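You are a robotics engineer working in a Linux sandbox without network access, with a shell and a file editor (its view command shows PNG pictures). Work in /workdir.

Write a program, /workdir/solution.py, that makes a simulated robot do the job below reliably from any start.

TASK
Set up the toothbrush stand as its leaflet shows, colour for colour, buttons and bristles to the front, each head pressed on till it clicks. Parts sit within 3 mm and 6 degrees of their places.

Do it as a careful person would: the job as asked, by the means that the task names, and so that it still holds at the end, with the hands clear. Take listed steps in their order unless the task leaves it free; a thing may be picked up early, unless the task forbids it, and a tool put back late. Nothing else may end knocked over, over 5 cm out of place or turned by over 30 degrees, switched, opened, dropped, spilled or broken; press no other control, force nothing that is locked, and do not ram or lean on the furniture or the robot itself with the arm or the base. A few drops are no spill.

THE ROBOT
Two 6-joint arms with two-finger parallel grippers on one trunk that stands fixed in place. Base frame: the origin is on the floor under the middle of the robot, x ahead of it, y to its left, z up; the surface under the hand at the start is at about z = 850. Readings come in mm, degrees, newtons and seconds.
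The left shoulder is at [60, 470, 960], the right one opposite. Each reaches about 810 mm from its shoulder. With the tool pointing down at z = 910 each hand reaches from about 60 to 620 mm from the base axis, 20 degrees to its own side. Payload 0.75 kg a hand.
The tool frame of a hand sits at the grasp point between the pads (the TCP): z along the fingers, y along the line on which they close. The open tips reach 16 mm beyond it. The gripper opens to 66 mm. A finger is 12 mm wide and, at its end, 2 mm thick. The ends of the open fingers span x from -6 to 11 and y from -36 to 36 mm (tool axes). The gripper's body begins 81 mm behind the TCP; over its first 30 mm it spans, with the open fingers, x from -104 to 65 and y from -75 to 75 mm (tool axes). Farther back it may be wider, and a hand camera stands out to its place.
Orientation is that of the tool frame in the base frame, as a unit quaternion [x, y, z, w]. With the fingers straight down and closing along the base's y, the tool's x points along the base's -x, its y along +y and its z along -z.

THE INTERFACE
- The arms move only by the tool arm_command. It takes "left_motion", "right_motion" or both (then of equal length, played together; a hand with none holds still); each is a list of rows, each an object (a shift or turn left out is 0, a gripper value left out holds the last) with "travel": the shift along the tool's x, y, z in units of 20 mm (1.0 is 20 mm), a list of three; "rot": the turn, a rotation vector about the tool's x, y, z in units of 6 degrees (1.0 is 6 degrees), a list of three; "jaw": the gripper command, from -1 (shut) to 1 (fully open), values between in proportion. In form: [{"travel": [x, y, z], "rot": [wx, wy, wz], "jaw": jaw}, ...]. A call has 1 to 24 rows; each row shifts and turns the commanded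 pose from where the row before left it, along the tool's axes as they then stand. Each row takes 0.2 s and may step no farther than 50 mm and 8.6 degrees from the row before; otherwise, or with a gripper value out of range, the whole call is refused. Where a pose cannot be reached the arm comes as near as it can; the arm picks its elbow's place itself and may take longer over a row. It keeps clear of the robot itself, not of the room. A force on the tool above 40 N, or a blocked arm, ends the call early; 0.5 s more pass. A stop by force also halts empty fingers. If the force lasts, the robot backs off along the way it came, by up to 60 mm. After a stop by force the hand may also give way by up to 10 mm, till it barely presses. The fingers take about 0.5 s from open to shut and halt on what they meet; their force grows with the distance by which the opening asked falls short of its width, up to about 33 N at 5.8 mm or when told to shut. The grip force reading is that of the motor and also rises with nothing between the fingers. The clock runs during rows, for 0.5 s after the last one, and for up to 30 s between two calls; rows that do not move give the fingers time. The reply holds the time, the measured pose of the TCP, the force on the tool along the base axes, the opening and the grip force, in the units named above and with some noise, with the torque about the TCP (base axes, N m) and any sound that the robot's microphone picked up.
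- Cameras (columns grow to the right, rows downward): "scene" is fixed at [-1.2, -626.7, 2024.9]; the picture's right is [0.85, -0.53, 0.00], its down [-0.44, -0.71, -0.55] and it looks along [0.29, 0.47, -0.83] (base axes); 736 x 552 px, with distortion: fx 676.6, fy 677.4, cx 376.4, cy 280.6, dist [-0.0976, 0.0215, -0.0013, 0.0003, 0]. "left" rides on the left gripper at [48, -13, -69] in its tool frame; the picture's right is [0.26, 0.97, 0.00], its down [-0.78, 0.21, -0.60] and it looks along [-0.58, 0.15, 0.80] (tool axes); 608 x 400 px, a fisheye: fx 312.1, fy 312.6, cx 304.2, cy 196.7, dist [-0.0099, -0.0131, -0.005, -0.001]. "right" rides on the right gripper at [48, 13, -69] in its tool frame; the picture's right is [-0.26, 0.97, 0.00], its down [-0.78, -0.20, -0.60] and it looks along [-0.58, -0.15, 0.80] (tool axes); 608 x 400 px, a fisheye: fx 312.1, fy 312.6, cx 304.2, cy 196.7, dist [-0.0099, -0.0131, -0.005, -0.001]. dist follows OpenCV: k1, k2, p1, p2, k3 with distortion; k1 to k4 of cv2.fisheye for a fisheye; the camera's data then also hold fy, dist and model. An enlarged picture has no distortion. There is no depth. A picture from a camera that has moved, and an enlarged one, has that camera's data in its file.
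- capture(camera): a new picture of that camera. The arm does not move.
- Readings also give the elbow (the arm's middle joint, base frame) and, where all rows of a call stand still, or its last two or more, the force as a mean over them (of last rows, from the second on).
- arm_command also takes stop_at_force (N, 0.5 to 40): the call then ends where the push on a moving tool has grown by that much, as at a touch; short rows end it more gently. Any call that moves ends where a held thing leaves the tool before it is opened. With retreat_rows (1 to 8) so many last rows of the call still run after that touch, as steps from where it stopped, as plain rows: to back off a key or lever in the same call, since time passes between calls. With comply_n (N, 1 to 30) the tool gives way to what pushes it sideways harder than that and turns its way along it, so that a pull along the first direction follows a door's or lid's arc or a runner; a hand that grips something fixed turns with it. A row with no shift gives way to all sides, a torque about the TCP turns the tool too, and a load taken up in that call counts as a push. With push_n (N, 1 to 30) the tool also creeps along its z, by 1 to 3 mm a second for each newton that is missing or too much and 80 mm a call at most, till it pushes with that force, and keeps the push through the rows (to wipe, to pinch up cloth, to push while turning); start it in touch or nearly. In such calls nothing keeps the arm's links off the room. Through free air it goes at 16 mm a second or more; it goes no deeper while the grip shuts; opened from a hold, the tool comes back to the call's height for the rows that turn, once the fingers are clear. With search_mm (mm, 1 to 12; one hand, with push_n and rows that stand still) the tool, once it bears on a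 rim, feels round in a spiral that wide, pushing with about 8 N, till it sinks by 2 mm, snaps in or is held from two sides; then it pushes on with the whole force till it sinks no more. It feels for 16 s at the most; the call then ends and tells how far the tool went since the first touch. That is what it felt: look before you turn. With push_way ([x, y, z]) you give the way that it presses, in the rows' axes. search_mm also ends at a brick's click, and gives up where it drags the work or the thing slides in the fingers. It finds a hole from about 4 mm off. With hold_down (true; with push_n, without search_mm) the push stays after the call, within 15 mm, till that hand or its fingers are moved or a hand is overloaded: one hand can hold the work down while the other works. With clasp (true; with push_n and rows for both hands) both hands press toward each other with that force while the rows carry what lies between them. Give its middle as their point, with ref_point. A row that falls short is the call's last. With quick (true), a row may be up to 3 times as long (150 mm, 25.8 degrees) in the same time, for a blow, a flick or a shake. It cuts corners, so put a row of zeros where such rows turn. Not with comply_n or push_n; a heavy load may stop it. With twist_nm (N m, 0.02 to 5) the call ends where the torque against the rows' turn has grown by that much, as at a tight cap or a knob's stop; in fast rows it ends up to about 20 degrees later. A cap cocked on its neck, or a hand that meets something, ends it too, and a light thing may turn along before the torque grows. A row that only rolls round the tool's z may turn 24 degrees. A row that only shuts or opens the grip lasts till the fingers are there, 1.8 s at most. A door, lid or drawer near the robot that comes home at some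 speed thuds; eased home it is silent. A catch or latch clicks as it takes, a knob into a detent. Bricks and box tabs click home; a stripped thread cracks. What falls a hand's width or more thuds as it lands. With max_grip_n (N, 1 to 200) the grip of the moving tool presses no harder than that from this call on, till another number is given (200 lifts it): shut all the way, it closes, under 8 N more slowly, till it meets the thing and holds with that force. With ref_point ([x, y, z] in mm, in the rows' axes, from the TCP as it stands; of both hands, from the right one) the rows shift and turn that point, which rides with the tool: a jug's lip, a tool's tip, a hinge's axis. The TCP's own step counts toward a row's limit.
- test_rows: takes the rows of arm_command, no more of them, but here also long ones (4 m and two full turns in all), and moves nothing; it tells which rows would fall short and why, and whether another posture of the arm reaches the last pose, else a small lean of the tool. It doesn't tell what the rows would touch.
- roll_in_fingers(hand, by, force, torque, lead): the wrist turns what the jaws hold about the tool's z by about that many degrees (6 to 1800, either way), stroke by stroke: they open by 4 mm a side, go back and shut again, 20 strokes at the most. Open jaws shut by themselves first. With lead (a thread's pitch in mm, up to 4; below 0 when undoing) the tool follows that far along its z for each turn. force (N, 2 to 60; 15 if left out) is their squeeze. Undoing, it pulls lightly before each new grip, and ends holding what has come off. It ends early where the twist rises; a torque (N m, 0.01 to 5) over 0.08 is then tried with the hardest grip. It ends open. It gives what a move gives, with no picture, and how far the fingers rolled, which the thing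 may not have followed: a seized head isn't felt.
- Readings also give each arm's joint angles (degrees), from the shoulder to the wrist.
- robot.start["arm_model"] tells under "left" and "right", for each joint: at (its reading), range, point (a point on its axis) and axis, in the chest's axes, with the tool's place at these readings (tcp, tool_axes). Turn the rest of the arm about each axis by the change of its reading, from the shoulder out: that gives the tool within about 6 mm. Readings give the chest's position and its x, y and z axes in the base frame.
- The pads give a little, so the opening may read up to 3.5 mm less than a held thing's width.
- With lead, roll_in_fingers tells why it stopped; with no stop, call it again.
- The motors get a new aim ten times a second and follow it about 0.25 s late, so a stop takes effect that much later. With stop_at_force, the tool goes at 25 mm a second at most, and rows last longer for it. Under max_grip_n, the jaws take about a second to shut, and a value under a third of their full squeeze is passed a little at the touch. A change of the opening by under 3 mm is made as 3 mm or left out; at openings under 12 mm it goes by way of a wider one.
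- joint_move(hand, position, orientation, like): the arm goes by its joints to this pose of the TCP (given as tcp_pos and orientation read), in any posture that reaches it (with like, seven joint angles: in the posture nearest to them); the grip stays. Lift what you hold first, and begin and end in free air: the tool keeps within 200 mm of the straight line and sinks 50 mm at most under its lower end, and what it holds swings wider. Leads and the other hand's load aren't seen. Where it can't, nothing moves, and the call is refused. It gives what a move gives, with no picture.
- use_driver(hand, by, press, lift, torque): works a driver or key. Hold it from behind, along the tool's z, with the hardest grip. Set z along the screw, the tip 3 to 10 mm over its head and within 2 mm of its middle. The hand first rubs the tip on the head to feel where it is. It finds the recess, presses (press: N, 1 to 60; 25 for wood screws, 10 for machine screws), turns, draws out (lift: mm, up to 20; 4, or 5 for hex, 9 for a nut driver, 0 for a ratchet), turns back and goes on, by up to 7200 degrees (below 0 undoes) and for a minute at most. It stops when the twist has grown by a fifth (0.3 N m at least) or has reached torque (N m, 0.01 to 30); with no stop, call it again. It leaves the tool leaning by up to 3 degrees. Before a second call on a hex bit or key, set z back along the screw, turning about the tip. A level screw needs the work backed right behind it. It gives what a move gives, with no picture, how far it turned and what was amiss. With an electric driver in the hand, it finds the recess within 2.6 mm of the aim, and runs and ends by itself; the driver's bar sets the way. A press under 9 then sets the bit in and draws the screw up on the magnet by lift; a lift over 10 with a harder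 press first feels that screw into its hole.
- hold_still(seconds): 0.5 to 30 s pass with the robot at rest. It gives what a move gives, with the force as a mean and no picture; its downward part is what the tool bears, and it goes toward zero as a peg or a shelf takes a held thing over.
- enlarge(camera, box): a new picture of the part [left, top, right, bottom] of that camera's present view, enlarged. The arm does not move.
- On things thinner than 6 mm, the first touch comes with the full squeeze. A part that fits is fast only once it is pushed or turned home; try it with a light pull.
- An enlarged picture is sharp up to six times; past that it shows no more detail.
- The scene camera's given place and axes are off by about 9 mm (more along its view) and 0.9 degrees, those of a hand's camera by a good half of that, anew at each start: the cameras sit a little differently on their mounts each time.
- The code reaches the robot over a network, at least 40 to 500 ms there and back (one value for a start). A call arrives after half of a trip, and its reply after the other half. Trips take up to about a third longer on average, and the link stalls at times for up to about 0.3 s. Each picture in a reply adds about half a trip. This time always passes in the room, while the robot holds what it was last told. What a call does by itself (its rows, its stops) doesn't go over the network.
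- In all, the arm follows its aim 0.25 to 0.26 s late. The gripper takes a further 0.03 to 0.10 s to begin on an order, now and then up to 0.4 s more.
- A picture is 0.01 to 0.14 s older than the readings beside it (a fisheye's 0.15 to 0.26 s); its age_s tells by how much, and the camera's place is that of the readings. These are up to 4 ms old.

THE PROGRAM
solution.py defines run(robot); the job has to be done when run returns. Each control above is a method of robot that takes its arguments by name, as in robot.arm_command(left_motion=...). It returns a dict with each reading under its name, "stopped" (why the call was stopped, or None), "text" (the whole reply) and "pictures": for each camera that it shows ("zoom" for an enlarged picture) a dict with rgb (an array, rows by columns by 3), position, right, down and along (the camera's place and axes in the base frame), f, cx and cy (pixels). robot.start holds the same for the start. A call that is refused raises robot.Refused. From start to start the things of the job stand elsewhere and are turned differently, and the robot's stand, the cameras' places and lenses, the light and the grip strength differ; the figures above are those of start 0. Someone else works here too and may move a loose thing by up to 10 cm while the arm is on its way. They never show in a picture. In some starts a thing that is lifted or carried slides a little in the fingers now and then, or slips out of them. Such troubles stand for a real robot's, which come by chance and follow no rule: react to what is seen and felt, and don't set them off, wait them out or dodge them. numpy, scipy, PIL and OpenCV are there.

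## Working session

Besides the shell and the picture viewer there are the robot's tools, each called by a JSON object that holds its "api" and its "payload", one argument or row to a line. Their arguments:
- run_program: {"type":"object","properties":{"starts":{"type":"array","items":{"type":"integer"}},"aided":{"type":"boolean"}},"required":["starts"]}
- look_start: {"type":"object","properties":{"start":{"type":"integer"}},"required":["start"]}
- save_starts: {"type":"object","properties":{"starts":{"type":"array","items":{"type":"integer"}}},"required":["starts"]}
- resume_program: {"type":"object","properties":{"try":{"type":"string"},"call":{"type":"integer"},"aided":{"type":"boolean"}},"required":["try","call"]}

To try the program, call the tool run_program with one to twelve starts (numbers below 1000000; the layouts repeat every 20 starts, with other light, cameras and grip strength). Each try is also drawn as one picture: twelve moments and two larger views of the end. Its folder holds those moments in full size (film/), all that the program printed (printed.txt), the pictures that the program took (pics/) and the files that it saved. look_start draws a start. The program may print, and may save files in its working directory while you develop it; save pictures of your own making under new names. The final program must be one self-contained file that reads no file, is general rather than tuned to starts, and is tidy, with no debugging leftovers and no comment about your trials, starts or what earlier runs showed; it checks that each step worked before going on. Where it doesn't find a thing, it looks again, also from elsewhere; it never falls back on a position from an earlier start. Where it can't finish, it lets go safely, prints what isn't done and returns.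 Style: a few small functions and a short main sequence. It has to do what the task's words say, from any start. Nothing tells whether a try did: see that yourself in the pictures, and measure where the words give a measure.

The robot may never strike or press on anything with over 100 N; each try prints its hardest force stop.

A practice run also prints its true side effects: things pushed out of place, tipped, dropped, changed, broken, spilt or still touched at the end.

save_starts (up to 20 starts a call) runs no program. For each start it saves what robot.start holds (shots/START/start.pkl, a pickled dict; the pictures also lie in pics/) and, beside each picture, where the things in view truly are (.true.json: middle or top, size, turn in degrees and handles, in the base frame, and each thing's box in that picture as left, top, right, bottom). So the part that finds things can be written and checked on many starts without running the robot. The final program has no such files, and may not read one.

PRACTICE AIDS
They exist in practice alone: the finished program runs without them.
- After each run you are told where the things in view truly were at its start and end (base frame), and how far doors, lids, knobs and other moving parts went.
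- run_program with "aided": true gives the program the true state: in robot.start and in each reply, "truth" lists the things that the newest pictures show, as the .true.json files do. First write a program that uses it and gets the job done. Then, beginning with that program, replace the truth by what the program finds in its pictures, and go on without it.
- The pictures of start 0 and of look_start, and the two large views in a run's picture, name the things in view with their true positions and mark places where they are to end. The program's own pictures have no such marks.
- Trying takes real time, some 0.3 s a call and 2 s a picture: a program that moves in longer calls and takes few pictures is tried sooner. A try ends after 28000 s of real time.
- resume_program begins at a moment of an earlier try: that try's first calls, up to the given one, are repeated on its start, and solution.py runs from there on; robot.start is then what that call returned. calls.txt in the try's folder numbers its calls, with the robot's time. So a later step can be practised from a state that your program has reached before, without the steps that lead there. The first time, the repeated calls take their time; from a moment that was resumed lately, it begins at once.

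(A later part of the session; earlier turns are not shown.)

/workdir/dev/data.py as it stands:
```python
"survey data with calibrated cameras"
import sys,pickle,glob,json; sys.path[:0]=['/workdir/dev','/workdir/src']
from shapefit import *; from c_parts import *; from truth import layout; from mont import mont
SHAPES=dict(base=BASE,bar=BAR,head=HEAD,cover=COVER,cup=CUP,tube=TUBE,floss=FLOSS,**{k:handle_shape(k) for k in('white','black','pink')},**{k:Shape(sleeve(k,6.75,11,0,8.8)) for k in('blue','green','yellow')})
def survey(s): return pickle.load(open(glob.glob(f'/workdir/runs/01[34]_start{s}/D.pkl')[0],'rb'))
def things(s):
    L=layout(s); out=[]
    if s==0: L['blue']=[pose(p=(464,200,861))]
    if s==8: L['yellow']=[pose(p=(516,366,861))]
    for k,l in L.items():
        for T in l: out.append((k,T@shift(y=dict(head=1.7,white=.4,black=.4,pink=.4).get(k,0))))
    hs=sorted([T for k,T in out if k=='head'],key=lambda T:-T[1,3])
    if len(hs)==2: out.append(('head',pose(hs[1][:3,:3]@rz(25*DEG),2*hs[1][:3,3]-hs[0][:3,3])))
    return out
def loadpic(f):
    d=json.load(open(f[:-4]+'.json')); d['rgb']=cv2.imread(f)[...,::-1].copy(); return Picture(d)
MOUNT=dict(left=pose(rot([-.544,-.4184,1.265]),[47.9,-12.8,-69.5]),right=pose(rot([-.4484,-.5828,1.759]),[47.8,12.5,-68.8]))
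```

```bash
cd /workdir; cat src/e_arm.py; cat src/g_plan.py
```

```text
from d_see import *  # DEV

# ---------------------------------------------------------------- the arms

UPPER, CROOK, FOREARM, HAND = np.hypot(300, 59.55), np.arctan2(59.55, 300), 300.0, 199.8
LOWEST, HIGHEST = np.array([[-170, -95, 30, -165, 10, -170], [170, 64, 165, 165, 120, 170]]) * DEG
STRETCH = 602.0  # the farthest that the wrist gets from the shoulder
FRICTION = np.array([0.3, 0.62, 0.38, 0.1, 0.05, 0.35]) * DEG  # how far each joint trails its aim
STIFFNESS = np.array([130, 270, 230, 45, 70, 10]) * 1000.0  # N mm per radian
WEIGHTS = np.array([12.5, 9.2, 6.0])  # N, as borne at the elbow, the wrist and the middle of the hand


def aimed(p, azimuth, tilt):
    """The tool at p with level jaws, leaning from straight down towards the azimuth."""
    return pose(rz(azimuth) @ ry(np.pi - tilt), p)


def linkage(shoulder, q):
    """The tool's pose, and a point on each joint's axis with that axis."""
    waist = rz(q[0])
    elbow = shoulder + waist @ ry(q[1] + CROOK)[:, 2] * UPPER
    fore = waist @ ry(q[1] + q[2])
    wrist, rolled = elbow + fore[:, 2] * FOREARM, fore @ rz(q[3])
    R = rolled @ ry(q[4]) @ rz(q[5])
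    axes = np.array([UP, waist[:, 1], waist[:, 1], fore[:, 2], rolled[:, 1], R[:, 2]])
    return pose(R, wrist + R[:, 2] * HAND), np.array([shoulder, shoulder, elbow, wrist, wrist, wrist]), axes


def angles(shoulder, T, flip=1):
    """The joint angles for a pose of the tool; beyond reach the elbow comes out straight."""
    wrist = T[:3, 3] - HAND * T[:3, 2] - shoulder
    d, slope = norm(wrist), np.arctan2(norm(wrist[:2]), wrist[2])
    a, b = (np.arccos(np.clip((u * u + d * d - v * v) / (2 * u * d), -1, 1)) for u, v in ((UPPER, FOREARM), (FOREARM, UPPER)))
    M = (rz(heading(wrist)) @ ry(slope + b)).T @ T[:3, :3]
    return np.array([heading(wrist), slope - a - CROOK, a + b + CROOK, np.arctan2(flip * M[1, 2], flip * M[0, 2]),
                     flip * lean(M), np.arctan2(flip * M[2, 1], -flip * M[2, 0])])


class Motors:
    """One arm as its motors know it: what they read, and what they must be told to get somewhere."""

    def __init__(self, robot, hand):
        self.robot, self.hand, self.side = robot, hand, 1 if hand == "left" else -1
        self.shoulder = np.array([60.0, 470.0 * self.side, 960.0])
        self.bias, self.way = np.zeros(6), np.zeros(6)
        self.note(robot.start)
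        self.aim = self.q - self.sag(self.q)

    def note(self, reply):
        reading = {key[len(self.hand) + 1:]: value for key, value in reply.items() if key.startswith(self.hand + "_")}
        self.read = pose(Rotation.from_quat(reading["orientation"]).as_matrix(), reading["tcp_pos"])
        self.posture = reading["joint angles"]
        self.q = angles(self.shoulder, self.read, np.copysign(1, self.posture[5]))
        self.width, self.force = reading["gripper_width"], np.array(reading["force"])

    def place(self, q):
        return linkage(self.shoulder, q)[0]

    def sag(self, q):
        T, points, axes = linkage(self.shoulder, q)
        arms = np.array([points[2] - points[1], points[3] - points[2], 100 * T[:3, 2]]) * WEIGHTS[:, None]
        moments = np.cross(np.cumsum(arms[::-1], 0)[::-1], -UP)
        return (moments[[0, 0, 1, 2, 2, 2]] * axes).sum(1) / STIFFNESS

    def give(self, q, force, point):
        """How far the aim has to lie beyond q for the tool to push with a force at a point."""
        _, points, axes = linkage(self.shoulder, q)
        return np.cross(axes, point - points) @ force / STIFFNESS

    def aims(self, path, extra=0.0):
        """Aims that make the joints pass along a path against their sag and friction."""
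        aims, last = [], self.q
        for q in path:
            self.way = np.clip((q - last) / (0.08 * DEG), -1, 1)
            aims.append(q - self.sag(q) + self.bias + self.way * FRICTION)
            last = q
        return np.add(aims, extra)

    def rows(self, aims):
        """The rows of arm_command that lead through the aims."""
        rows = []
        for aim in aims:
            A, B = self.place(self.aim), self.place(aim)
            step = offset(A, B)
            n = int(max(norm(step[:3]) / 48, norm(step[3:]) / (8.4 * DEG))) + 1
            for k in range(n):
                travel = rot(step[3:] * k / n).T @ step[:3] / n
                rows.append({"travel": (travel / 20).tolist(), "rot": (step[3:] / n / (6 * DEG)).tolist()})
            self.aim = aim
        return rows

    def learn(self, goal):
        """Take in how far the joints that moved freely came to rest from the goal."""
        self.bias += np.where(np.abs(self.way) > 0.99, 0.4, 0.2) * (goal - self.q).clip(-0.6 * DEG, 0.6 * DEG)

    @property
    def lead(self):
        """How far each joint's aim lies beyond it."""
        return self.aim + self.sag(self.q) - self.bias - self.q

    @property
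    def pressing(self):
        """How far the tool stays behind its aim."""
        return norm(self.place(self.q + self.lead)[:3, 3] - self.read[:3, 3])

    def hang_free(self):
        """The arm touches nothing, so no joint trails its aim by more than its friction."""
        self.bias += self.lead - self.lead.clip(-FRICTION, FRICTION)
from f_world import *  # DEV

# ---------------------------------------------------------------- keeping clear

def balls(low, high, radius):
    """Balls (x, y, z, r) that fill a box."""
    ticks = [np.linspace(a + radius - 2, b - radius + 2, int((b - a - 2 * radius + 4) / radius / 1.4) + 2) for a, b in zip(low, high)]
    return np.array([(*p, radius) for p in itertools.product(*ticks)])


def finger_balls(side):
    ends = np.vstack([finger(side, False), finger(side, True)[4:]]).reshape(-1, 4, 3)
    corners = np.vstack([np.linspace(a, b, int((a[0, 2] - b[0, 2]) / 5) + 1, endpoint=False) for a, b in zip(ends, ends[1:])])
    points = np.concatenate([corners, (corners + corners[:, [1, 3, 0, 2]]) / 2], 1).reshape(-1, 3)
    return np.c_[points, np.zeros(len(points))]


FINGERS = finger_balls(1), finger_balls(-1)
GRIPPER = np.vstack([balls(*box) for box in BOXES])
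RIM = TABLE + 12  # all but the fingers stays above the rims of the trays
SIGHT = np.array([-np.sin(15 * DEG), 0, np.cos(15 * DEG)])  # the way past the fingers from a hand's camera


class Stuck(Exception):
    """Something can't be done."""


class Lost(Stuck):
    """A part isn't where it was thought to be."""


class World:
    """The arms, the things around them, and ways between them."""

    def __init__(self, robot):
        names = ["base"] + [name for name in KINDS if name not in ("base", "head", "cover")] + ["head", "cover"] * 3
        self.robot, self.belief, self.fixtures = robot, Belief(len(names) + 7), []
        self.left, self.right = Arm(robot, "left", self.belief), Arm(robot, "right", self.belief)
        self.things = [Thing(self.belief, name, KINDS[name]) for name in names]
        self.base, self.probe = self.things[0], Frame(self.belief)

    def named(self, word):
        return [thing for thing in self.things if word in thing.name]

    def other(self, arm):
        return self.right if arm is self.left else self.left

    def obstacles(self, skip):
        hands = [part for arm in (self.left, self.right) if arm not in skip for part in arm.parts()]
        return self.fixtures + hands + [(t.shape, t.pose) for t in self.things if t.known and t not in skip]

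    def room(self, arm, path, width, obstacles, load=None, floor=TABLE + 5):
        """The clearance, up to 25 mm, of the arm and its load (points in the tool's axes) at each step of a path."""
        hand = np.vstack([f + (0, side * width / 2, 0, 0) for f, side in zip(FINGERS, (1, -1))] + [GRIPPER])
        if load is not None:
            hand = np.vstack([hand, np.c_[load, np.zeros(len(load))]])
        points = []
        for q in path:
            T, joints, _ = linkage(arm.shoulder, q + arm.chain.errors)
            points.append(np.vstack([apply(T @ arm.tool.local, hand[:, :3]), np.linspace(joints[3], joints[2], 7)]))
        points, radii = np.array(points), np.r_[hand[:, 3], 45, 50, np.full(5, 38)]
        gaps = np.minimum(points[..., 2] - np.where(radii > 0, RIM + radii, floor), 25)
        for shape, T in obstacles:
            local = apply(inv(T), points)
            near = (np.abs(local - shape.middle) - (shape.high - shape.middle)).max(2) - radii < 25
            if near.any():
                gaps[near] = np.minimum(gaps[near], shape.distance(local[near]) - radii[np.nonzero(near)[1]])
        return gaps.min(1)

    def route(self, arm, goal):
        """Corners of a clear way to the joint angles goal, if any: straight if that will do, else aside and over."""
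        load = apply(arm.held.local, arm.held.shape.paint[0]) if arm.held else None
        obstacles, ends = self.obstacles([arm, arm.held]), [arm.truly(q) for q in (arm.q, goal)]
        first, last = self.room(arm, [arm.q, goal], arm.width, obstacles, load, TABLE)
        lowest, best = min(T[2, 3] for T in ends), (-12, None)

        def via(T, aside, top):
            home = arm.shoulder[:2] - T[:2, 3]
            d = (0 * home, -50 * T[:2, 2], (-70, 0), -110 * T[:2, 2], (-130, 0), 130 * home / norm(home))[aside]
            tries = (arm.reach(shift(*d, z) @ T) for z in np.arange(max(top - T[2, 3], 0), -1, -20))
            return next(([q] for q in tries if q is not None), [])

        for out, back, rise in sorted(itertools.product(range(6), range(6), (0, 40, 90, 150, 220, 290)), key=lambda c: np.dot(c, (40, 40, 1))):
            corners = [arm.q, *via(ends[0], out, lowest + rise), *via(ends[1], back, lowest + rise), goal]
            path = np.vstack([np.linspace(a, b, int(np.abs(a - b).max() / (2 * DEG)) + 2) for a, b in zip(corners, corners[1:])])
            run = np.cumsum(np.r_[0, norm(np.diff([arm.place(q)[:3, 3] for q in path], axis=0))])
            needed = np.minimum(20, np.minimum(first + 0.15 * run, last + 0.15 * (run[-1] - run)))
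            spare = (self.room(arm, path, arm.width, obstacles, load, TABLE) - needed).min()
            if spare > best[0]:
                best = spare, [b for a, b in zip(corners, corners[1:]) if np.abs(a - b).max() > 0.2 * DEG or b is goal]
            if spare > -2:
                break
        self.spare = best[0]  # DEV
        return best[1]

    def visit(self, arm, poses):
        """Go to the first of the poses to which there is a clear way; false if there is none."""
        for T in itertools.islice(poses, 12):
            corners = self.route(arm, arm.joints(T))
            if corners and arm.follow(arm.sweep(corners)):
                return True
            if corners and not arm.balked:
                raise Stuck(f"the {arm.hand} arm was stopped on its way")
        return False

    def move(self, arm, T):
        if not self.visit(arm, [T]):
            raise Stuck(f"the {arm.hand} arm has no clear way")

    def park(self, arm):
        T = aimed((260, 490 * arm.side, 1190), 0, 10 * DEG)
        if arm.miss(T) > 40:
            self.move(arm, T)
        if np.abs(arm.bias).max() > 1.6 * DEG:
            arm.rest()

    def viewpoints(self, arm, point, distance, azimuth, tilt, skip=()):
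        """Clear poses from which the camera sees a point, the nearest to a wanted direction first."""
        obstacles = self.obstacles([arm, arm.held])
        turns = itertools.product(np.arange(-90, 91, 15), np.arange(-60, 61, 10), (1, 1.25, 1.5))
        for a, t, far in sorted(turns, key=lambda c: np.hypot(c[0] / 2, c[1]) + 60 * c[2]):
            T = aimed((0, 0, 0), azimuth + a * DEG, tilt + t * DEG)
            T[:3, 3] = point - apply(T, arm.mount[:3, 3] + far * distance * SIGHT)
            q, eye = arm.reach(T), apply(T, arm.mount[:3, 3])
            if q is None or strain(q) > 1 or self.room(arm, [q], arm.width, obstacles)[0] < 20:
                continue
            if not any(shape.hides(apply(inv(S), [point]), apply(inv(S), eye), 3)[0] for shape, S in self.obstacles([arm, *skip])):
                yield T

    def view(self, arm, around=None, radius=0):
        """A picture from a hand's camera: all that it sees, or enlarged around a point."""
        if around is None:
            return View(self, arm, self.robot.capture(camera=arm.hand)["pictures"][arm.hand])
        at, lens = apply(inv(arm.camera.pose), around), arm.lens
        half = np.clip(lens.focal[0] * radius / norm(at), 45, 190)
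        middle = lens.project(at).clip(half, lens.size - 1 - half)
        box = np.r_[middle - half, middle + half].round().astype(int).tolist()
        return View(self, arm, self.robot.enlarge(camera=arm.hand, box=box)["pictures"]["zoom"])

    def look(self, arm, around=None, radius=0):
        """Take a picture and follow all things in it; view.seen tells which are there and which are not."""
        view = self.view(arm, around, radius)
        note("shot", self)  # DEV
        view.seen = {t: view.track(t) for t in sorted(self.things, key=lambda t: -t.shape.radius) if t.known}
        note("view", view)  # DEV
        return view


def strain(q):
    """How awkward a posture is: 0 at ease, over 1 near a limit or a singular wrist."""
    elbow, roll, pitch = q[2:5] / DEG
    return max((45 - elbow) / 18, (35 - pitch) / 18, (pitch - 100) / 17, (abs(roll) - 100) / 45, 0)
```

```bash
cd /workdir; cat tmp/pl4.py; ls tmp/*.py | head -80; sed -n 175,413p src/j_pick.py
```

```text
import sys; sys.path[:0]=['/workdir/dev']
from fake import *
import k_main,time
out=[]
def detail(j):
    o=[]; w=j.world; arm=j.arm
    for E,T in ((settled(j.thing.pose),)*2,(j.goal@shift(z=j.way.drop),)*2):
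        T=E@j.grip; path=[arm.joints(P) for P in (T,T@shift(z=-20),T@shift(z=-45),shift(z=j.way.clear-j.way.drop+10)@T)]; wd=min(j.width+MARGIN,66)
        obs=[(t.name,t.shape,t.pose) for t in w.things if t is not j.thing]+[('fix%d'%i,*f) for i,f in enumerate(w.fixtures)]+[('self',j.thing.shape,E)]
        g=sorted((w.room(arm,path[:3] if n=='self' else path,wd,[(s,P)],floor=0).min(),n) for n,s,P in obs)[:2]
        o.append('az%.0f s%.1f '%(heading(T[:,2])/DEG,max(map(strain,path)))+','.join('%s %.0f'%(hooks.short(n),d) for d,n in g))
    return '[h%s t%s '%j.chosen[1][0][1:3]+' | '.join(o)+']'
def do(j):
    out.append('%s%s%.1f'%(j.thing.name[0],j.arm.hand[0].upper(),j.cost)+(detail(j) if j.cost>float(sys.argv[2]) else '')); j.thing.reset(j.host,j.seat,doubt(1,1)); j.thing.placed=j.host is not None; return True
Job.carry=Job.do=do; Job.check=lambda j:None; k_main.locate=lambda w,t:None; k_main.turn_base=lambda w:None; k_main.true_up=lambda w,h:None
k_main.slide_base=lambda w,p:w.base.reset(None,pose(rz(FACING),p),doubt(1,1))
for s in eval(sys.argv[1]):
    w=fake(s); out.clear(); t=time.time()
    try: face_base(w); set_up(w)
    except Stuck as e: out.append(str(e))
    print(s,*out,'%.0fs'%(time.time()-t),flush=True)
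tmp/a.py
tmp/a1.py
tmp/b2.py
tmp/b3.py
tmp/base.py
tmp/c1.py
tmp/c2.py
tmp/c3.py
tmp/c4.py
tmp/c5.py
tmp/crop.py
tmp/e1.py
tmp/e2.py
tmp/e3.py
tmp/e4.py
tmp/e45.py
tmp/e46.py
tmp/edge.py
tmp/f1.py
tmp/f2.py
tmp/fb.py
tmp/fb2.py
tmp/g1.py
tmp/g2.py
tmp/h1.py
tmp/h2.py
tmp/h3.py
tmp/h4.py
tmp/k1.py
tmp/l1.py
tmp/oor.py
tmp/ortho.py
tmp/p1.py
tmp/p2.py
tmp/pl.py
tmp/pl2.py
tmp/pl3.py
tmp/pl4.py
tmp/pl5.py
tmp/pl6.py
tmp/q1.py
tmp/q2.py
tmp/q3.py
tmp/r1.py
tmp/r2.py
tmp/s1.py
tmp/s2.py
tmp/s3.py
tmp/s4.py
tmp/s5.py
tmp/s6.py
tmp/s7.py
tmp/sol.py
tmp/solution_047.py
tmp/t1.py
tmp/t2.py
tmp/t3.py
tmp/tb.py
tmp/tray1.py
tmp/tray2.py
tmp/tx.py
tmp/u1.py
tmp/u2.py
tmp/u3.py
tmp/u4.py
tmp/u5.py
tmp/w1.py
tmp/w2.py
tmp/y1.py
tmp/y10.py
tmp/y11.py
tmp/y12.py
tmp/y13.py
tmp/y2.py
tmp/y3.py
tmp/y4.py
tmp/y5.py
tmp/y6.py
tmp/y7.py
tmp/y8.py
        return shift(*self.funnel(height)) @ self.hand(0)

    def watch(self, point):
        """Enlarged views of a point from both hands: those of them that show the part."""
        self.arm.tool.forget(0.7, doubt(0.8, 0.3))
        self.thing.loosen(0.3, (0.8, 0.8, 0.6))
        self.loosen_host(0.2)
        views = [self.world.look(arm, point, 25 + self.thing.shape.high[0]) for arm in (self.arm, self.helper)]
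        note("rel", offset(self.goal, self.thing.pose) / doubt(1, 1))  # DEV
        return [view for view in views if view.seen[self.thing]]

    def watch_mouth(self):
        return self.watch(apply(self.goal, (self.way.entry + 4) * UP))

    def watch_face(self):
        """The same views of the part's upper end, which tell its turn."""
        thing = self.thing
        thing.loosen(0, (0, 0, 2.5 * self.way.turns))
        views = self.watch(apply(thing.pose, 0.72 * thing.shape.high[2] * UP))
        if self.way.turns and not any([view.see_tufts(thing) for view in views]) and self.arm.held:
            for view in views:
                view.find_turn(thing)
        return views

    def bring(self):
        """Take the part over its seat; if it slips on the way, see how it hangs then and go on."""
        self.follow_held()
        note("held", offset(inv(self.grip), self.thing.local) / doubt(1, 1))  # DEV
        try:
            self.world.move(self.arm, self.over(self.way.clear + 24))
        except Stuck:
            if not self.feel_held():
                raise
        if self.feel_held():
            self.bring()

    def post_helper(self, turn, tilt):
        """Have the other hand watch the seat from the side."""
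        azimuth = heading(self.arm.tool.pose[:, 2]) + (self.arm.side * 90 + turn) * DEG
        mouth = apply(self.goal, self.way.entry * UP)
        self.world.visit(self.helper, self.world.viewpoints(self.helper, mouth, 250, azimuth, tilt * DEG, [self.thing, self.host]))

    def nudge(self, d):
        """Shift the hand a little; false if something holds it back hard."""
        return self.arm.slide(d) and self.arm.pressing < 27

    def centre(self):
        """Shift the part across the arm, where the waist's friction holds it back, till it is in line with its seat."""
        across = rz(self.arm.q[0])[:, 1]
        for _ in range(7):
            miss = (self.funnel(self.off()[2]) - self.off()) @ across
            if abs(miss) < 0.7 or not self.nudge(np.copysign(np.clip(abs(miss), 1, 2.5), miss) * across):
                return

    def lower(self, height, step, patience=np.inf):
        """Come down to a height in steps; false if the part stays behind by more than patience."""
        lag, trace = 0, []
        for _ in range(20):
            if self.feel_held() or self.off()[2] <= height or lag > patience:
                break
            if 0.8 < self.off()[2] - self.way.entry < 11 and lag < 2:
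                self.centre()
            now = self.off()
            aside = (self.funnel(now[2] - step) - self.funnel(now[2]) + 0.6 * (self.funnel(now[2]) - now)) * (1, 1, 0)
            if not self.nudge(aside * (now[2] > self.way.entry - self.way.loose) - step * UP):
                note("HARD", self.arm.pressing)  # DEV
                break
            lag = max(lag + step + self.off()[2] - now[2], 0) * (now[2] < self.way.entry + 2.5)
            trace.append(np.r_[rz(-self.arm.q[0]) @ self.off() - self.way.entry * UP, round(self.arm.pressing)])  # DEV
        note("lower", *trace)  # DEV
        return self.off()[2] <= height

    def enter(self):
        """Lower the part from over its seat; true if it goes in. A head is faced first, as it would turn its handle along."""
        world, arm, way = self.world, self.arm, self.way
        arm.tool.forget(0.7, doubt(0.8, 0.3))
        self.follow_held()
        if world.look(self.helper).seen[world.base] is False:
            see_base(world, self.helper)
            world.park(self.helper)
            world.move(arm, self.over(way.clear + 24))
            self.post_helper(*VANTAGES[0])
        if self.snaps:
            self.align()
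        arm.follow(arm.line(self.over(way.clear + 16), 3))
        self.lower(way.entry + 9, 4)
        arm.hang_free()
        self.watch_mouth()
        if self.lower(way.entry - 3.3, 2.5, 8):
            self.lower(12 if self.snaps else way.drop + 2.5, 3.5, way.patience)
        note("down", offset(self.goal, self.thing.pose) / doubt(1, 1), arm.force)  # DEV
        return self.is_in()

    def is_in(self):
        if self.goal[2, 3] > TABLE + 100:
            self.loosen_host(0.6)
        highest = 16 if self.snaps else min(self.way.drop + 4.2, self.way.entry - 1.3)
        return bool(self.watch_mouth()) and norm(self.off()[:2]) < 6 and self.off()[2] < highest

    def align(self):
        """Turn the part, at the height where it is, to face the front."""
        for _ in range(3):
            self.watch_face()
            if abs(self.twist()) < 1.3 * DEG:
                return
            self.arm.follow(self.arm.line(self.over(self.off()[2]), 3), free=False)

    def press(self):
        """Push straight down, harder and harder, till it clicks."""
        arm, q = self.arm, self.arm.q
        point, aim, trim, start = self.thing.pose[:3, 3], arm.aim, np.zeros(6), arm.tool.pose
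        for force in (5, 10, 14, 18, 22, 26, 30):
            trim += 0.7 * (arm.joints(shift(z=arm.tool.pose[2, 3] - start[2, 3]) @ start) - arm.q)
            done = arm.clicked or arm.send(arm.rows(np.linspace(arm.aim, aim + arm.give(q, -force * UP, point) + trim, 4)[1:]) + [{}])
            note("press", force, offset(self.goal, self.thing.pose) / doubt(1, 1), arm.force, arm.width)  # DEV
            if arm.clicked or not done or self.off()[2] < -4:
                break
        arm.send(arm.rows(np.linspace(arm.aim, arm.q - arm.sag(arm.q) + arm.bias, 6)[1:]) + [{}])

    def seat_it(self):
        """Face or press the part as its sort needs; true if it may be let go."""
        if not self.snaps:
            if self.way.turns:
                self.align()
            self.lower(self.way.drop + 0.3, 1.2, 2.5)
            return True
        self.watch_face()
        if abs(self.twist()) > 4.5 * DEG:
            return False
        self.lower(2.5, 3.5, 7)
        self.press()
        return self.arm.clicked or self.is_in()

    def release(self):
        arm, thing = self.arm, self.thing
        arm.follow([arm.q], free=False)
        arm.jaws(self.width + MARGIN)
        thing.reset(self.host, self.seat @ pose(rz(self.twist()), 4 * UP * self.unclicked), doubt(1.5, (2.5, 2.5, 3)))
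        arm.held, thing.placed, thing.astray = None, self.host is not None, self.host is None
        arm.follow(arm.line(arm.tool.pose @ shift(z=-50)))
        self.loosen_host(0.4)

    def insert(self, is_in=False):
        for vantage in VANTAGES:
            self.post_helper(*vantage)
            if (is_in or self.enter()) and self.seat_it():
                return self.release()
            note("AGAIN")  # DEV
            self.arm.follow(self.arm.line(self.over(self.way.clear + 24)))
            self.thing.slip(0.25)
            is_in = False
        raise Stuck(f"the {self.thing.name} doesn't go in")

    def set_down(self):
        """Lower the part till it bears on what is below, and let it go."""
        self.follow_held()
        self.arm.follow(self.arm.line(self.over(self.way.drop + 12), 3))
        self.lower(self.way.drop - 5, 1.5, 3)
        note("down", offset(self.goal, self.thing.pose) / doubt(1, 1), self.arm.force)  # DEV
        self.release()

    def put_back(self):
        """Take the part back to where it was; if it has turned in the fingers, it is put down as it hangs."""
        self.host, self.seat = None, settled(self.origin)
        if self.pivoted:
            hanging = self.seat @ self.grip @ self.thing.local
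            floor, lowest = (apply(T, self.thing.shape.points)[:, 2].min() for T in (self.seat, hanging))
            self.seat, self.grip = shift(z=floor - lowest) @ hanging, inv(self.thing.local)
        self.world.park(self.helper)
        self.bring()
        self.set_down()

    def sits(self):
        """Look whether the part sits as it should."""
        seen = self.world.look(self.arm).seen[self.thing]
        seen = bool(self.watch_face()) or seen
        note("END", self.thing.name, seen, self.arm.clicked, offset(self.goal, self.thing.pose) / doubt(1, 1))  # DEV
        note("truth", self)  # DEV
        if self.snaps and self.arm.clicked:
            return True
        if not seen:
            raise Lost(f"the {self.thing.name} isn't in its place")
        straight = abs(self.twist()) < 3.5 * DEG and lean(inv(self.goal) @ self.thing.pose) < 4 * DEG
        return not self.snaps and straight and norm(self.off()) < 2.4 and self.off()[2] < self.way.entry / 3

    def check(self):
        """Take the part again and set it right as long as it doesn't sit well; a head is then pressed by its neck."""
        if self.unclicked:
            self.grip, self.width = shift(z=11) @ self.grip, 13
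        for _ in range(3 if self.snaps else 2):
            if self.sits():
                return
            self.grasp()
            self.post_helper(*VANTAGES[0])
            self.watch_mouth()
            self.arm.follow(self.arm.line(self.over(9 if self.snaps else self.off()[2]), 3), free=False)
            self.insert(is_in=True)
        if not self.sits() and self.snaps:
            raise Lost("the head hasn't clicked")

    def give_up(self):
        """Open the hand and draw it back from a part that isn't where it should be."""
        arm, thing = self.arm, self.thing
        if arm.held:
            below = self.goal if norm(self.off()[:2]) < 10 else shift(*thing.pose[:2, 3], TRAY)
            thing.reset(None, below, doubt(2, 2))
            thing.turn_known = thing.turn_known and not self.way.turns
        elif thing.placed:
            thing.loosen(3, 15)
        thing.attach(None)
        thing.astray = thing.astray or thing.placed or arm.held is thing
        arm.held, thing.placed = None, False
        arm.jaws(self.width + MARGIN)
        arm.follow(arm.line(shift(z=15) @ arm.tool.pose @ shift(z=-40)))

    def do(self):
        """True if the part got to its seat; if not, the hand is empty again."""
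        note("plan", self.thing.name, self.arm.hand, round(self.cost, 1), self.chosen[1:])  # DEV
        try:
            self.grasp()
            self.arm.follow(self.arm.line(shift(z=35) @ self.arm.tool.pose))
            note("lifted", self)  # DEV
            self.bring()
            if self.host:
                self.insert()
                self.check()
            else:
                self.set_down()
            note("mark", self.world, self.thing.name)  # DEV
            return True
        except Stuck as trouble:
            print(f"Once more: {trouble}.")
            note("LOST", trouble)  # DEV
            self.thing.failed_grips.append((self.arm, self.side))
            if self.arm.held and not isinstance(trouble, Lost):
                self.put_back()
            elif isinstance(trouble, Lost) or self.thing.placed and self.unclicked:
                self.give_up()
            return self.thing.placed
```

```bash
cd /workdir; grep -n "def lies" -A4 src/*.py; grep -n "astray" src/*.py | cut -c1-170; cat dev/fake.py; grep -n "COVER_FLIPS\|COVER_END" src/*.py | cut -c1-200; grep -n "def openness" -A14 src/*.py
```

```text
src/a_geo.py:96:def lies(T):
src/a_geo.py-97-    return lean(T) > 50 * DEG
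src/a_geo.py-98-
src/a_geo.py-99-
src/a_geo.py-100-def settled(T):
src/c_parts.py:85:    def rests(self, astray):
src/c_parts.py:86:        """The ways in which it may stand or, once it is astray, lie."""
src/c_parts.py:88:        if not astray:
src/f_world.py:101:        self.known = self.turn_known = self.placed = self.astray = False
src/f_world.py:324:        scan, marks = (edge_sightings, shape.points) if shape is BASE else (sightings, [shape.middle] + [(0, 0, 0)] * thing.astray)
src/f_world.py:325:        for T in likeliest(scan(shape, kind.rests(thing.astray), spots, self.picture, self.pose), marks, 4 + 4 * thing.astray):
src/h_survey.py:70:    probe, axes, ends = world.probe, np.array([0.15 * (not cover.astray), 0, 0]), np.zeros(3)
src/h_survey.py:88:    cover.turn_known, cover.astray = True, cover.astray or lies(cover.pose)
src/h_survey.py:102:            if thing.shape is COVER and (thing.astray or not thing.turn_known):
src/h_survey.py:108:        elif view.seen[thing] is False or thing.astray:
src/j_pick.py:70:        A part that is astray may be taken with the very fingertips; if its turn isn't known, it has to be stood up first.
src/j_pick.py:102:        choices, depths = [], [way.depth] + [way.depth + 3, 14.5] * thing.astray
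src/j_pick.py:313:        arm.held, thing.placed, thing.astray = None, self.host is not None, self.host is None
src/j_pick.py:385:        thing.astray = thing.astray or thing.placed or arm.held is thing
src/k_main.py:162:        arm.held.astray, arm.held = True, None
"a world laid out from the truth"
import sys; sys.path[:0]=['/workdir/dev','/workdir/src']
import hooks
from k_main import *
from data import things
def fake(s):
    w=hooks.load('/workdir/runs/023_start4/st/91.pkl'); w.fixtures=[]
    for arm in(w.left,w.right): arm.chain.errors*=0; arm.tool.local=np.eye(4)
    for t in w.things: t.known=False; t.failed_grips=[]
    for k,T in things(s):
        n=k+' handle' if k in('white','black','pink') else k+' ring' if k in('blue','green','yellow') else k
        t=next(t for t in w.things if t.name==n and not t.known); t.reset(None,T,doubt(1,1)); t.known=t.turn_known=True
    furnish(w); return w
src/c_parts.py:63:COVER_END = np.mgrid[-7:8:2, -7:8:2, :1].reshape(3, -1).T
src/c_parts.py:64:COVER_FLIPS = [[pose(R @ ry(half), COVER.middle) @ shift(*-COVER.middle) for half in (0, np.pi)]
src/d_see.py:228:    mouth, lid = (np.percentile(picture.tones_at(picture.project(apply(T, COVER_END + z * UP)))[:, 2], 70) for z in (0, COVER.high[2]))
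src/h_survey.py:76:        for k, flips in enumerate(COVER_FLIPS):
src/h_survey.py:87:    cover.local = cover.local @ COVER_FLIPS[k][int(ends[k] < 0)]
src/j_pick.py:81:            flips.append(max(itertools.chain(*COVER_FLIPS), key=lambda flip: (ends[0] @ flip)[2, 2]))
src/d_see.py:225:def openness(T, picture):
src/d_see.py-226-    """How much bluer a cover at T looks at its lid than at its open end; nothing if its ends are seen edge on."""
src/d_see.py-227-    eye = inv(T)[:3, 3] - COVER.middle
src/d_see.py-228-    mouth, lid = (np.percentile(picture.tones_at(picture.project(apply(T, COVER_END + z * UP)))[:, 2], 70) for z in (0, COVER.high[2]))
src/d_see.py-229-    return np.clip(lid - mouth, -0.1, 0.1) * (abs(eye[2]) > 0.3 * norm(eye))
src/d_see.py-230-
src/d_see.py-231-
src/d_see.py-232-def sightings(shape, rests, spots, picture, camera):
src/d_see.py-233-    """Scores and poses of a shape in one of its rests, shifted to one of the spots; only where its colour shows."""
src/d_see.py-234-    body = shape.solids[0]
src/d_see.py-235-    probe = body.middle + lathe((0.37 * np.ptp(body.points, axis=0)[:2].min(), 0), n=5)
src/d_see.py-236-    for rest in rests:
src/d_see.py-237-        pixels = picture.project(apply(inv(camera), spots[:, None] + apply(rest, probe)))
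src/d_see.py-238-        tinted = spots[(picture.match(pixels, TONES[body.colour]) * picture.holds(pixels)).mean(1) > 0.3]
src/d_see.py-239-        cells, members = np.unique((tinted / 60).round(), axis=0, return_inverse=True)
```

```bash
cd /workdir; cat src/f_world.py
```

```text
from e_arm import *  # DEV

# ---------------------------------------------------------------- what is known, and how well

SLACK = doubt(1.0, 0.25)
SLIP = doubt((5, 1.5, 5), (3, 10, 3))  # how a part may have slid in the fingers, in the tool's axes
ROOM = np.array([[225, -640], [690, 560]])


class Belief:
    """The joint covariance of all frames: a Kalman filter that calibrates the arms while it places the parts."""

    def __init__(self, size):
        self.frames, self.cov = [], np.zeros((6 * size, 6 * size))

    def absorb(self, fit, J):
        """Take in a fit of a pose that depends on the unknowns as J tells."""
        link = self.cov @ J.T
        gain = link @ np.linalg.inv(np.eye(6) + fit.information @ (J @ link + fit.error))
        self.cov -= gain @ fit.information @ link.T
        self.cov = (self.cov + self.cov.T) / 2
        for frame in self.frames:
            frame.correct(gain[frame.slot] @ fit.pull)


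class Frame:
    """A pose relative to a parent frame, or to the room. Its error is a twist in the parent's axes."""

    def __init__(self, belief, parent=None, local=np.eye(4), spread=np.zeros(6)):
        self.belief, self.slot = belief, slice(6 * len(belief.frames), 6 * len(belief.frames) + 6)
        belief.frames.append(self)
        self.reset(parent, local, spread)

    def reset(self, parent, local, spread):
        self.parent, self.local = parent, local
        self.forget(0, spread)

    def forget(self, keep, spread, about=np.eye(4)):
        """Keep a share of what is known of the frame and add new doubt, given about a place in its own axes."""
        self.belief.cov[self.slot] *= keep
        self.belief.cov[:, self.slot] *= keep
        L = adjoint(self.local @ about) * spread
        self.belief.cov[self.slot, self.slot] += L @ L.T

    def correct(self, d):
        self.local = nudged(self.local, adjoint(inv(self.local)) @ d)

    @property
    def pose(self):
        return self.parent.pose @ self.local if self.parent else self.local

    def twists(self):
        return adjoint(self.parent.pose) if self.parent else np.eye(6)

    def sway(self):
        """How the frame moves in the room with each of the belief's unknowns."""
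        J = self.parent.sway() if self.parent else np.zeros((6, len(self.belief.cov)))
        J[:, self.slot] = self.twists()
        return J

    def against(self, other):
        """How the frame moves, in its own axes, as seen from another."""
        return adjoint(inv(self.pose)) @ (self.sway() - (other.sway() if other else 0))

    def spread(self, other):
        J = self.against(other)
        return np.sqrt(np.diag(J @ self.belief.cov @ J.T).clip(0))

    def attach(self, parent):
        """Go with another parent from now on."""
        local = inv(parent.pose) @ self.pose if parent else self.pose
        J, cov = adjoint(local) @ self.against(parent), self.belief.cov
        cov[self.slot] = J @ cov
        cov[:, self.slot] = cov @ J.T
        self.parent, self.local = parent, local


class Chain(Frame):
    """An arm's links, whose joints stand off their readings by unknown angles."""

    def __init__(self, belief, motors):
        super().__init__(belief, spread=np.array([1.2, 0.4, 0.4, 3.0, 1.8, 3.5]) * DEG)
        self.motors, self.errors = motors, np.zeros(6)

    def correct(self, d):
        self.errors = self.errors + d

    @property
    def pose(self):
        return self.motors.place(self.motors.q + self.errors)

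    def twists(self):
        _, points, axes = linkage(self.motors.shoulder, self.motors.q + self.errors)
        return np.c_[np.cross(points, axes), axes].T


class Thing(Frame):
    def __init__(self, belief, name, kind):
        super().__init__(belief)
        self.name, self.kind, self.shape = name, kind, kind.shape
        self.known = self.turn_known = self.placed = self.astray = False
        self.failed_grips = []

    def loosen(self, mm, degrees):
        """Add doubt along and about the room's axes."""
        self.forget(1, doubt(mm, degrees), pose(self.pose[:3, :3].T, self.shape.middle))

    def slip(self, share):
        self.forget(1, share * SLIP, inv(self.local))

    @property
    def middle(self):
        return apply(self.pose, self.shape.middle)


class Arm(Motors):
    """An arm as it truly stands."""

    def __init__(self, robot, hand, belief):
        super().__init__(robot, hand)
        self.lens = Picture(robot.start["pictures"][hand])
        self.mount = inv(self.read) @ self.lens.place
        self.chain = Chain(belief, self)
        self.tool = Frame(belief, self.chain, spread=SLACK)
        self.camera = Frame(belief, self.tool, self.mount, doubt((3.5, 3.5, 6), 0.45))
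        self.held, self.clicked, self.balked = None, False, False

    def update(self, reply):
        """Take in new readings; the error that the model doesn't explain changes as the arm travels."""
        before = self.read
        self.note(reply)
        keep = np.exp(-norm(offset(before, self.read) * (1, 1, 1, 200, 200, 200)) / 500)
        self.tool.local = nudged(np.eye(4), keep * offset(np.eye(4), self.tool.local))
        self.tool.forget(keep, np.sqrt(1 - keep ** 2) * SLACK)

    def parts(self):
        return [(PALM, self.tool.pose), (jaws_shape(round(self.width, 1)), self.tool.pose)]

    def joints(self, T):
        """The readings at which the tool truly is at T."""
        return angles(self.shoulder, T @ inv(self.tool.local)) - self.chain.errors

    def truly(self, q):
        return self.place(q + self.chain.errors) @ self.tool.local

    def reach(self, T):
        """The readings for T if the arm gets there, else None."""
        q = self.joints(T)
        return q if (q > LOWEST).all() and (q < HIGHEST).all() else None

    def line(self, T, step=6.0):
        """A straight path from here to T."""
        here = self.tool.pose
        d = offset(here, T)
        n = int(max(norm(d[:3]) / step, norm(d[3:]) * 300 / step)) + 1
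        return [self.joints(nudged(here, d * (k + 1) / n)) for k in range(n)]

    def sweep(self, corners):
        """A path from here through joint angles, eased at its corners."""
        path, last = [], self.q
        for q in corners:
            span = max(norm(self.place(q)[:3, 3] - self.place(last)[:3, 3]) / 26, np.abs(q - last).max() / (4 * DEG))
            n = int(span) + 2
            path += [last + (q - last) * (1 - np.cos(np.pi * (k + 1) / n)) / 2 for k in range(n)]
            last = q
        return path

    def send(self, rows, **options):
        """Play rows, long ones after a test; false if the robot stopped them or balked at a pose."""
        for first in range(0, len(rows), 24):
            motion = {self.hand + "_motion": rows[first:first + 24]}
            self.balked = len(rows) > 8 and "fall short" in self.robot.test_rows(**motion)["text"]
            if not self.balked:
                reply = self.robot.arm_command(**motion, **options)
                self.update(reply)
                self.clicked = self.clicked or "snap" in reply["text"] or "click" in reply["text"]
                self.balked = "out of reach" in reply["text"]
            if self.balked or reply["stopped"]:
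                note("BALKED" if self.balked else "STOPPED")  # DEV
                self.rest()
                return False
        return True

    def rest(self):
        """Tell the arm outright to stay where it is, so that its aim is known again."""
        self.aim, self.bias = self.q - self.sag(self.q), np.zeros(6)
        T = self.place(self.aim)
        with contextlib.suppress(self.robot.Refused):
            self.update(self.robot.joint_move(hand=self.hand, position=T[:3, 3].tolist(), like=list(self.posture),
                                              orientation=Rotation.from_matrix(T[:3, :3]).as_quat().tolist()))
            note("rest", self.read[:3, 3] - self.place(self.aim + self.sag(self.aim))[:3, 3])  # DEV

    def follow(self, path, extra=0.0, free=True):
        done = self.send(self.rows(self.aims(path, extra)) + [{}])
        note("follow", self, path[-1], free)  # DEV
        if done and free:
            self.learn(path[-1])
        return done

    def miss(self, T):
        """How far the fingertips, or the foot of what they hold, are from where they would be at T."""
        points = [(0, 0, 10)] + ([self.held.local[:3, 3]] if self.held else [])
        return norm(apply(T, points) - apply(self.tool.pose, points)).max()

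    def settle(self, T, within=0.8, tries=5):
        """Go to T and creep up on it; returns the miss that is left."""
        free = self.follow(self.line(T))
        for _ in range(tries):
            if free and self.miss(T) > within:
                free = self.follow([self.joints(T)])
        return self.miss(T)

    def slide(self, d, **options):
        """Shift the aim without turning it, which the robot follows far more finely than a turn."""
        A, n = self.place(self.aim), int(norm(d) / 2) + 1
        wrist = A[:3, 3] + d - HAND * A[:3, 2] - self.shoulder
        d = d - wrist * max(1 - STRETCH / norm(wrist), 0)
        self.aim = angles(self.shoulder, shift(*d) @ A)
        return self.send([{"travel": (A[:3, :3].T @ d / n / 20).tolist()}] * n + [{}], **options)

    def slope(self, T):
        """The way up from T, per mm of height, along which shoulder and elbow each keep their direction."""
        q = self.joints(T)
        d = np.subtract(*[linkage(self.shoulder, a)[1][3] for a in (q - np.array([0, 0.45, 0.9, 0, 0, 0]) * DEG, q)])
        return d / d[2]

    def jaws(self, width, **options):
        return self.send([{"jaw": float(np.clip(width / 33 - 1, -1, 1))}, {}], **options)


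class View:
    """A picture from a hand's camera, and the fitting of things to it."""

    def __init__(self, world, arm, data):
        self.arm, self.other, self.things, self.fixtures = arm, world.other(arm), world.things, world.fixtures
        self.picture = Picture(data)
        self.lens = inv(arm.read @ arm.mount) @ self.picture.place
        self.jaws = jaws_shape(round(arm.width, 1))

    @property
    def pose(self):
        return self.arm.camera.pose @ self.lens

    def screens(self, thing):
        """What may stand between the camera and a thing."""
        camera = inv(self.pose)
        screens = [(self.jaws, camera @ self.arm.tool.pose, 0.8 + norm(self.arm.camera.spread(self.arm.tool)[:3]))]
        if norm(self.other.tool.pose[:3, 3] - thing.middle) < 250:
            screens += [(shape, camera @ T, 1.2) for shape, T in self.other.parts()]
        screens += [(shape, camera @ T, 0) for shape, T in self.fixtures if norm(T[:3, 3] - thing.pose[:3, 3]) < 30]
        at = apply(camera, thing.middle)
        for other in self.things:
            there = apply(camera, other.middle)
            apart = np.arccos(np.clip(at @ there / norm(at) / norm(there), -1, 1))
            if other is not thing and other.known and apart < 1.5 * (thing.shape.radius / norm(at) + other.shape.radius / norm(there)):
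                screens.append((other.shape, camera @ other.pose, -0.3))
        return screens

    def fit(self, thing, screens=None, shape=None):
        J, T = thing.against(self.arm.camera), inv(self.pose) @ thing.pose
        if thing.shape is TUBE and (thing in (self.arm.held, self.other.held) or inv(T)[2, 3] < 170):
            shape = TUBE_SIDE
        screens = self.screens(thing) if screens is None else screens
        return Fit(shape or thing.shape, T, J @ thing.belief.cov @ J.T, self.picture, screens), J

    def track(self, thing):
        """True if the thing is about where it was thought to be, False if it isn't, None if the view can't tell."""
        at = apply(inv(self.pose), thing.middle)
        margin = -self.picture.focal[0] * thing.shape.radius / norm(at)
        if norm(at) > 520 or not self.picture.holds(self.picture.project(at), margin) and norm(at) > 200:
            return None
        fit, J = self.fit(thing)
        note("track", self, thing, fit)  # DEV
        if fit.length < 40:
            return None
        if thing is self.arm.held and fit.length > 100 and (fit.edges < 0.75 or fit.surprise > 6):
            fit = self.slid(thing, fit)
        if fit.edges > 0.54 and fit.surprise < 6:
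            thing.belief.absorb(fit, J)
            return True
        return False if fit.edges < 0.4 or fit.length > 150 else None

    def slid(self, thing, fit):
        """The fit of a held thing, unless one in which it has slid in the fingers is clearly better."""
        cov = thing.belief.cov.copy()
        thing.slip(1)
        wide, _ = self.fit(thing)
        note("slid", thing.name, *np.round([fit.edges, wide.edges, wide.length / fit.length], 2), offset(fit.T, wide.T) / doubt(1, 1))  # DEV
        if wide.edges > max(fit.edges + 0.12 * (fit.surprise < 6), 0.62) and wide.length > 0.7 * fit.length:
            return wide
        thing.belief.cov = cov
        return fit

    def find_held(self, thing):
        """Find a thing that has slid far down between the fingers."""
        def merit(local):
            thing.local = local
            fit, _ = self.fit(thing)
            note("hangs", offset(start, local)[2], fit.edges, fit.colour)  # DEV
            return fit.edges + fit.colour

        thing.slip(1)
        start = thing.local  # DEV
        thing.local = max([thing.local @ shift(z=-drop) for drop in range(0, 60, 8)], key=merit)
        self.track(thing)

    def find(self, thing):
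        """Search the whole view for a thing."""
        kind, shape = thing.kind, thing.shape
        step = np.clip(np.ptp(shape.solids[0].points, axis=0)[:2].min() / 7, 3, 7)
        spots = np.mgrid[ROOM[0, 0]:ROOM[1, 0]:step, ROOM[0, 1]:ROOM[1, 1]:step, :1].reshape(3, -1).T
        spots = spots[norm(spots[:, :2] - self.pose[:2, 3]) < 330]
        bodies = [(t.shape.solids[0], inv(t.pose)) for t in self.things if t.known and t is not thing]

        def vacant(points):
            return np.min([np.full(len(points), 9.0)] + [body.distance(apply(T, points)) for body, T in bodies], 0) > 4

        def try_at(T):
            thing.reset(None, T, np.zeros(6))
            thing.loosen((step, step, 0.3 if shape is BASE else 2.5), 4 if lies(T) else (0.2, 0.2, 10 * bool(kind.period)))
            return self.fit(thing)

        spots, best = spots[vacant(spots + (0, 0, kind.level + 4))], None
        scan, marks = (edge_sightings, shape.points) if shape is BASE else (sightings, [shape.middle] + [(0, 0, 0)] * thing.astray)
        for T in likeliest(scan(shape, kind.rests(thing.astray), spots, self.picture, self.pose), marks, 4 + 4 * thing.astray):
            fit, _ = try_at(T)
            note("find", self, thing, fit)  # DEV
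            share, edges, colour = (0.42, 0.82, 0.7 * kind.colour) if lies(T) else (0.55, kind.edges, kind.colour)
            likely = fit.share > share and fit.edges > edges and fit.colour > colour
            if likely and vacant(apply(self.pose @ fit.T, [8 * UP]))[0] and (not best or fit.edges + fit.colour > best[0]):
                best = fit.edges + fit.colour, T
        if best:
            fit, J = try_at(best[1])
            thing.loosen((300, 300, 0), (0, 0, 90 * bool(kind.period or lies(best[1]))))
            thing.belief.absorb(fit, J)
            thing.known, thing.turn_known = True, kind.period < 6 and shape not in (TUBE, COVER) or shape is BASE
        return bool(best)

    def find_turn(self, thing):
        """Try a thing at every turn about its axis that it may have, and take the one that stands out."""
        period, T, screens = thing.kind.period, inv(self.pose) @ thing.pose, self.screens(thing)
        turns = np.arange(-36, 37, 4) * DEG if thing.turn_known else np.arange(0, period - DEG, 4 * DEG)
        scores = np.array([turn_score(thing.shape, T @ pose(rz(turn)), self.picture, screens) for turn in turns])
        best = turns[scores.argmax()]
        rivals = np.abs(wrap(turns - best, period)) > (14 if thing.shape is HEAD else 35) * DEG
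        note("turn", thing.name, *np.round([best / DEG, scores.max(), scores[rivals].max()]))  # DEV
        if scores.max() - scores[rivals].max() > 5 and (abs(best) > 6 * DEG or not thing.turn_known):
            thing.local = thing.local @ pose(rz(best))
            thing.loosen(0.2, (0, 0, 4))
            thing.turn_known = bool(self.track(thing)) or thing.turn_known

    def see_tufts(self, thing):
        """Take a head's turn from the tips of its tufts; false if they don't show well."""
        eye = apply(inv(thing.pose), self.pose[:3, 3])
        if thing.shape is not HEAD or -eye[1] < 0.57 * norm(eye[:2]) or self.picture.focal[0] < 3.5 * norm(eye - TUFTS.middle):
            return False
        fit, J = self.fit(thing, [], TUFTS)
        note("tufts", self.arm.hand, *np.round([fit.edges, fit.share, heading(eye) / DEG + 90, offset(inv(self.pose) @ thing.pose, fit.T)[5] / DEG], 2))  # DEV
        if fit.edges > 0.8:
            thing.belief.absorb(fit, J)
        return fit.edges > 0.8
```

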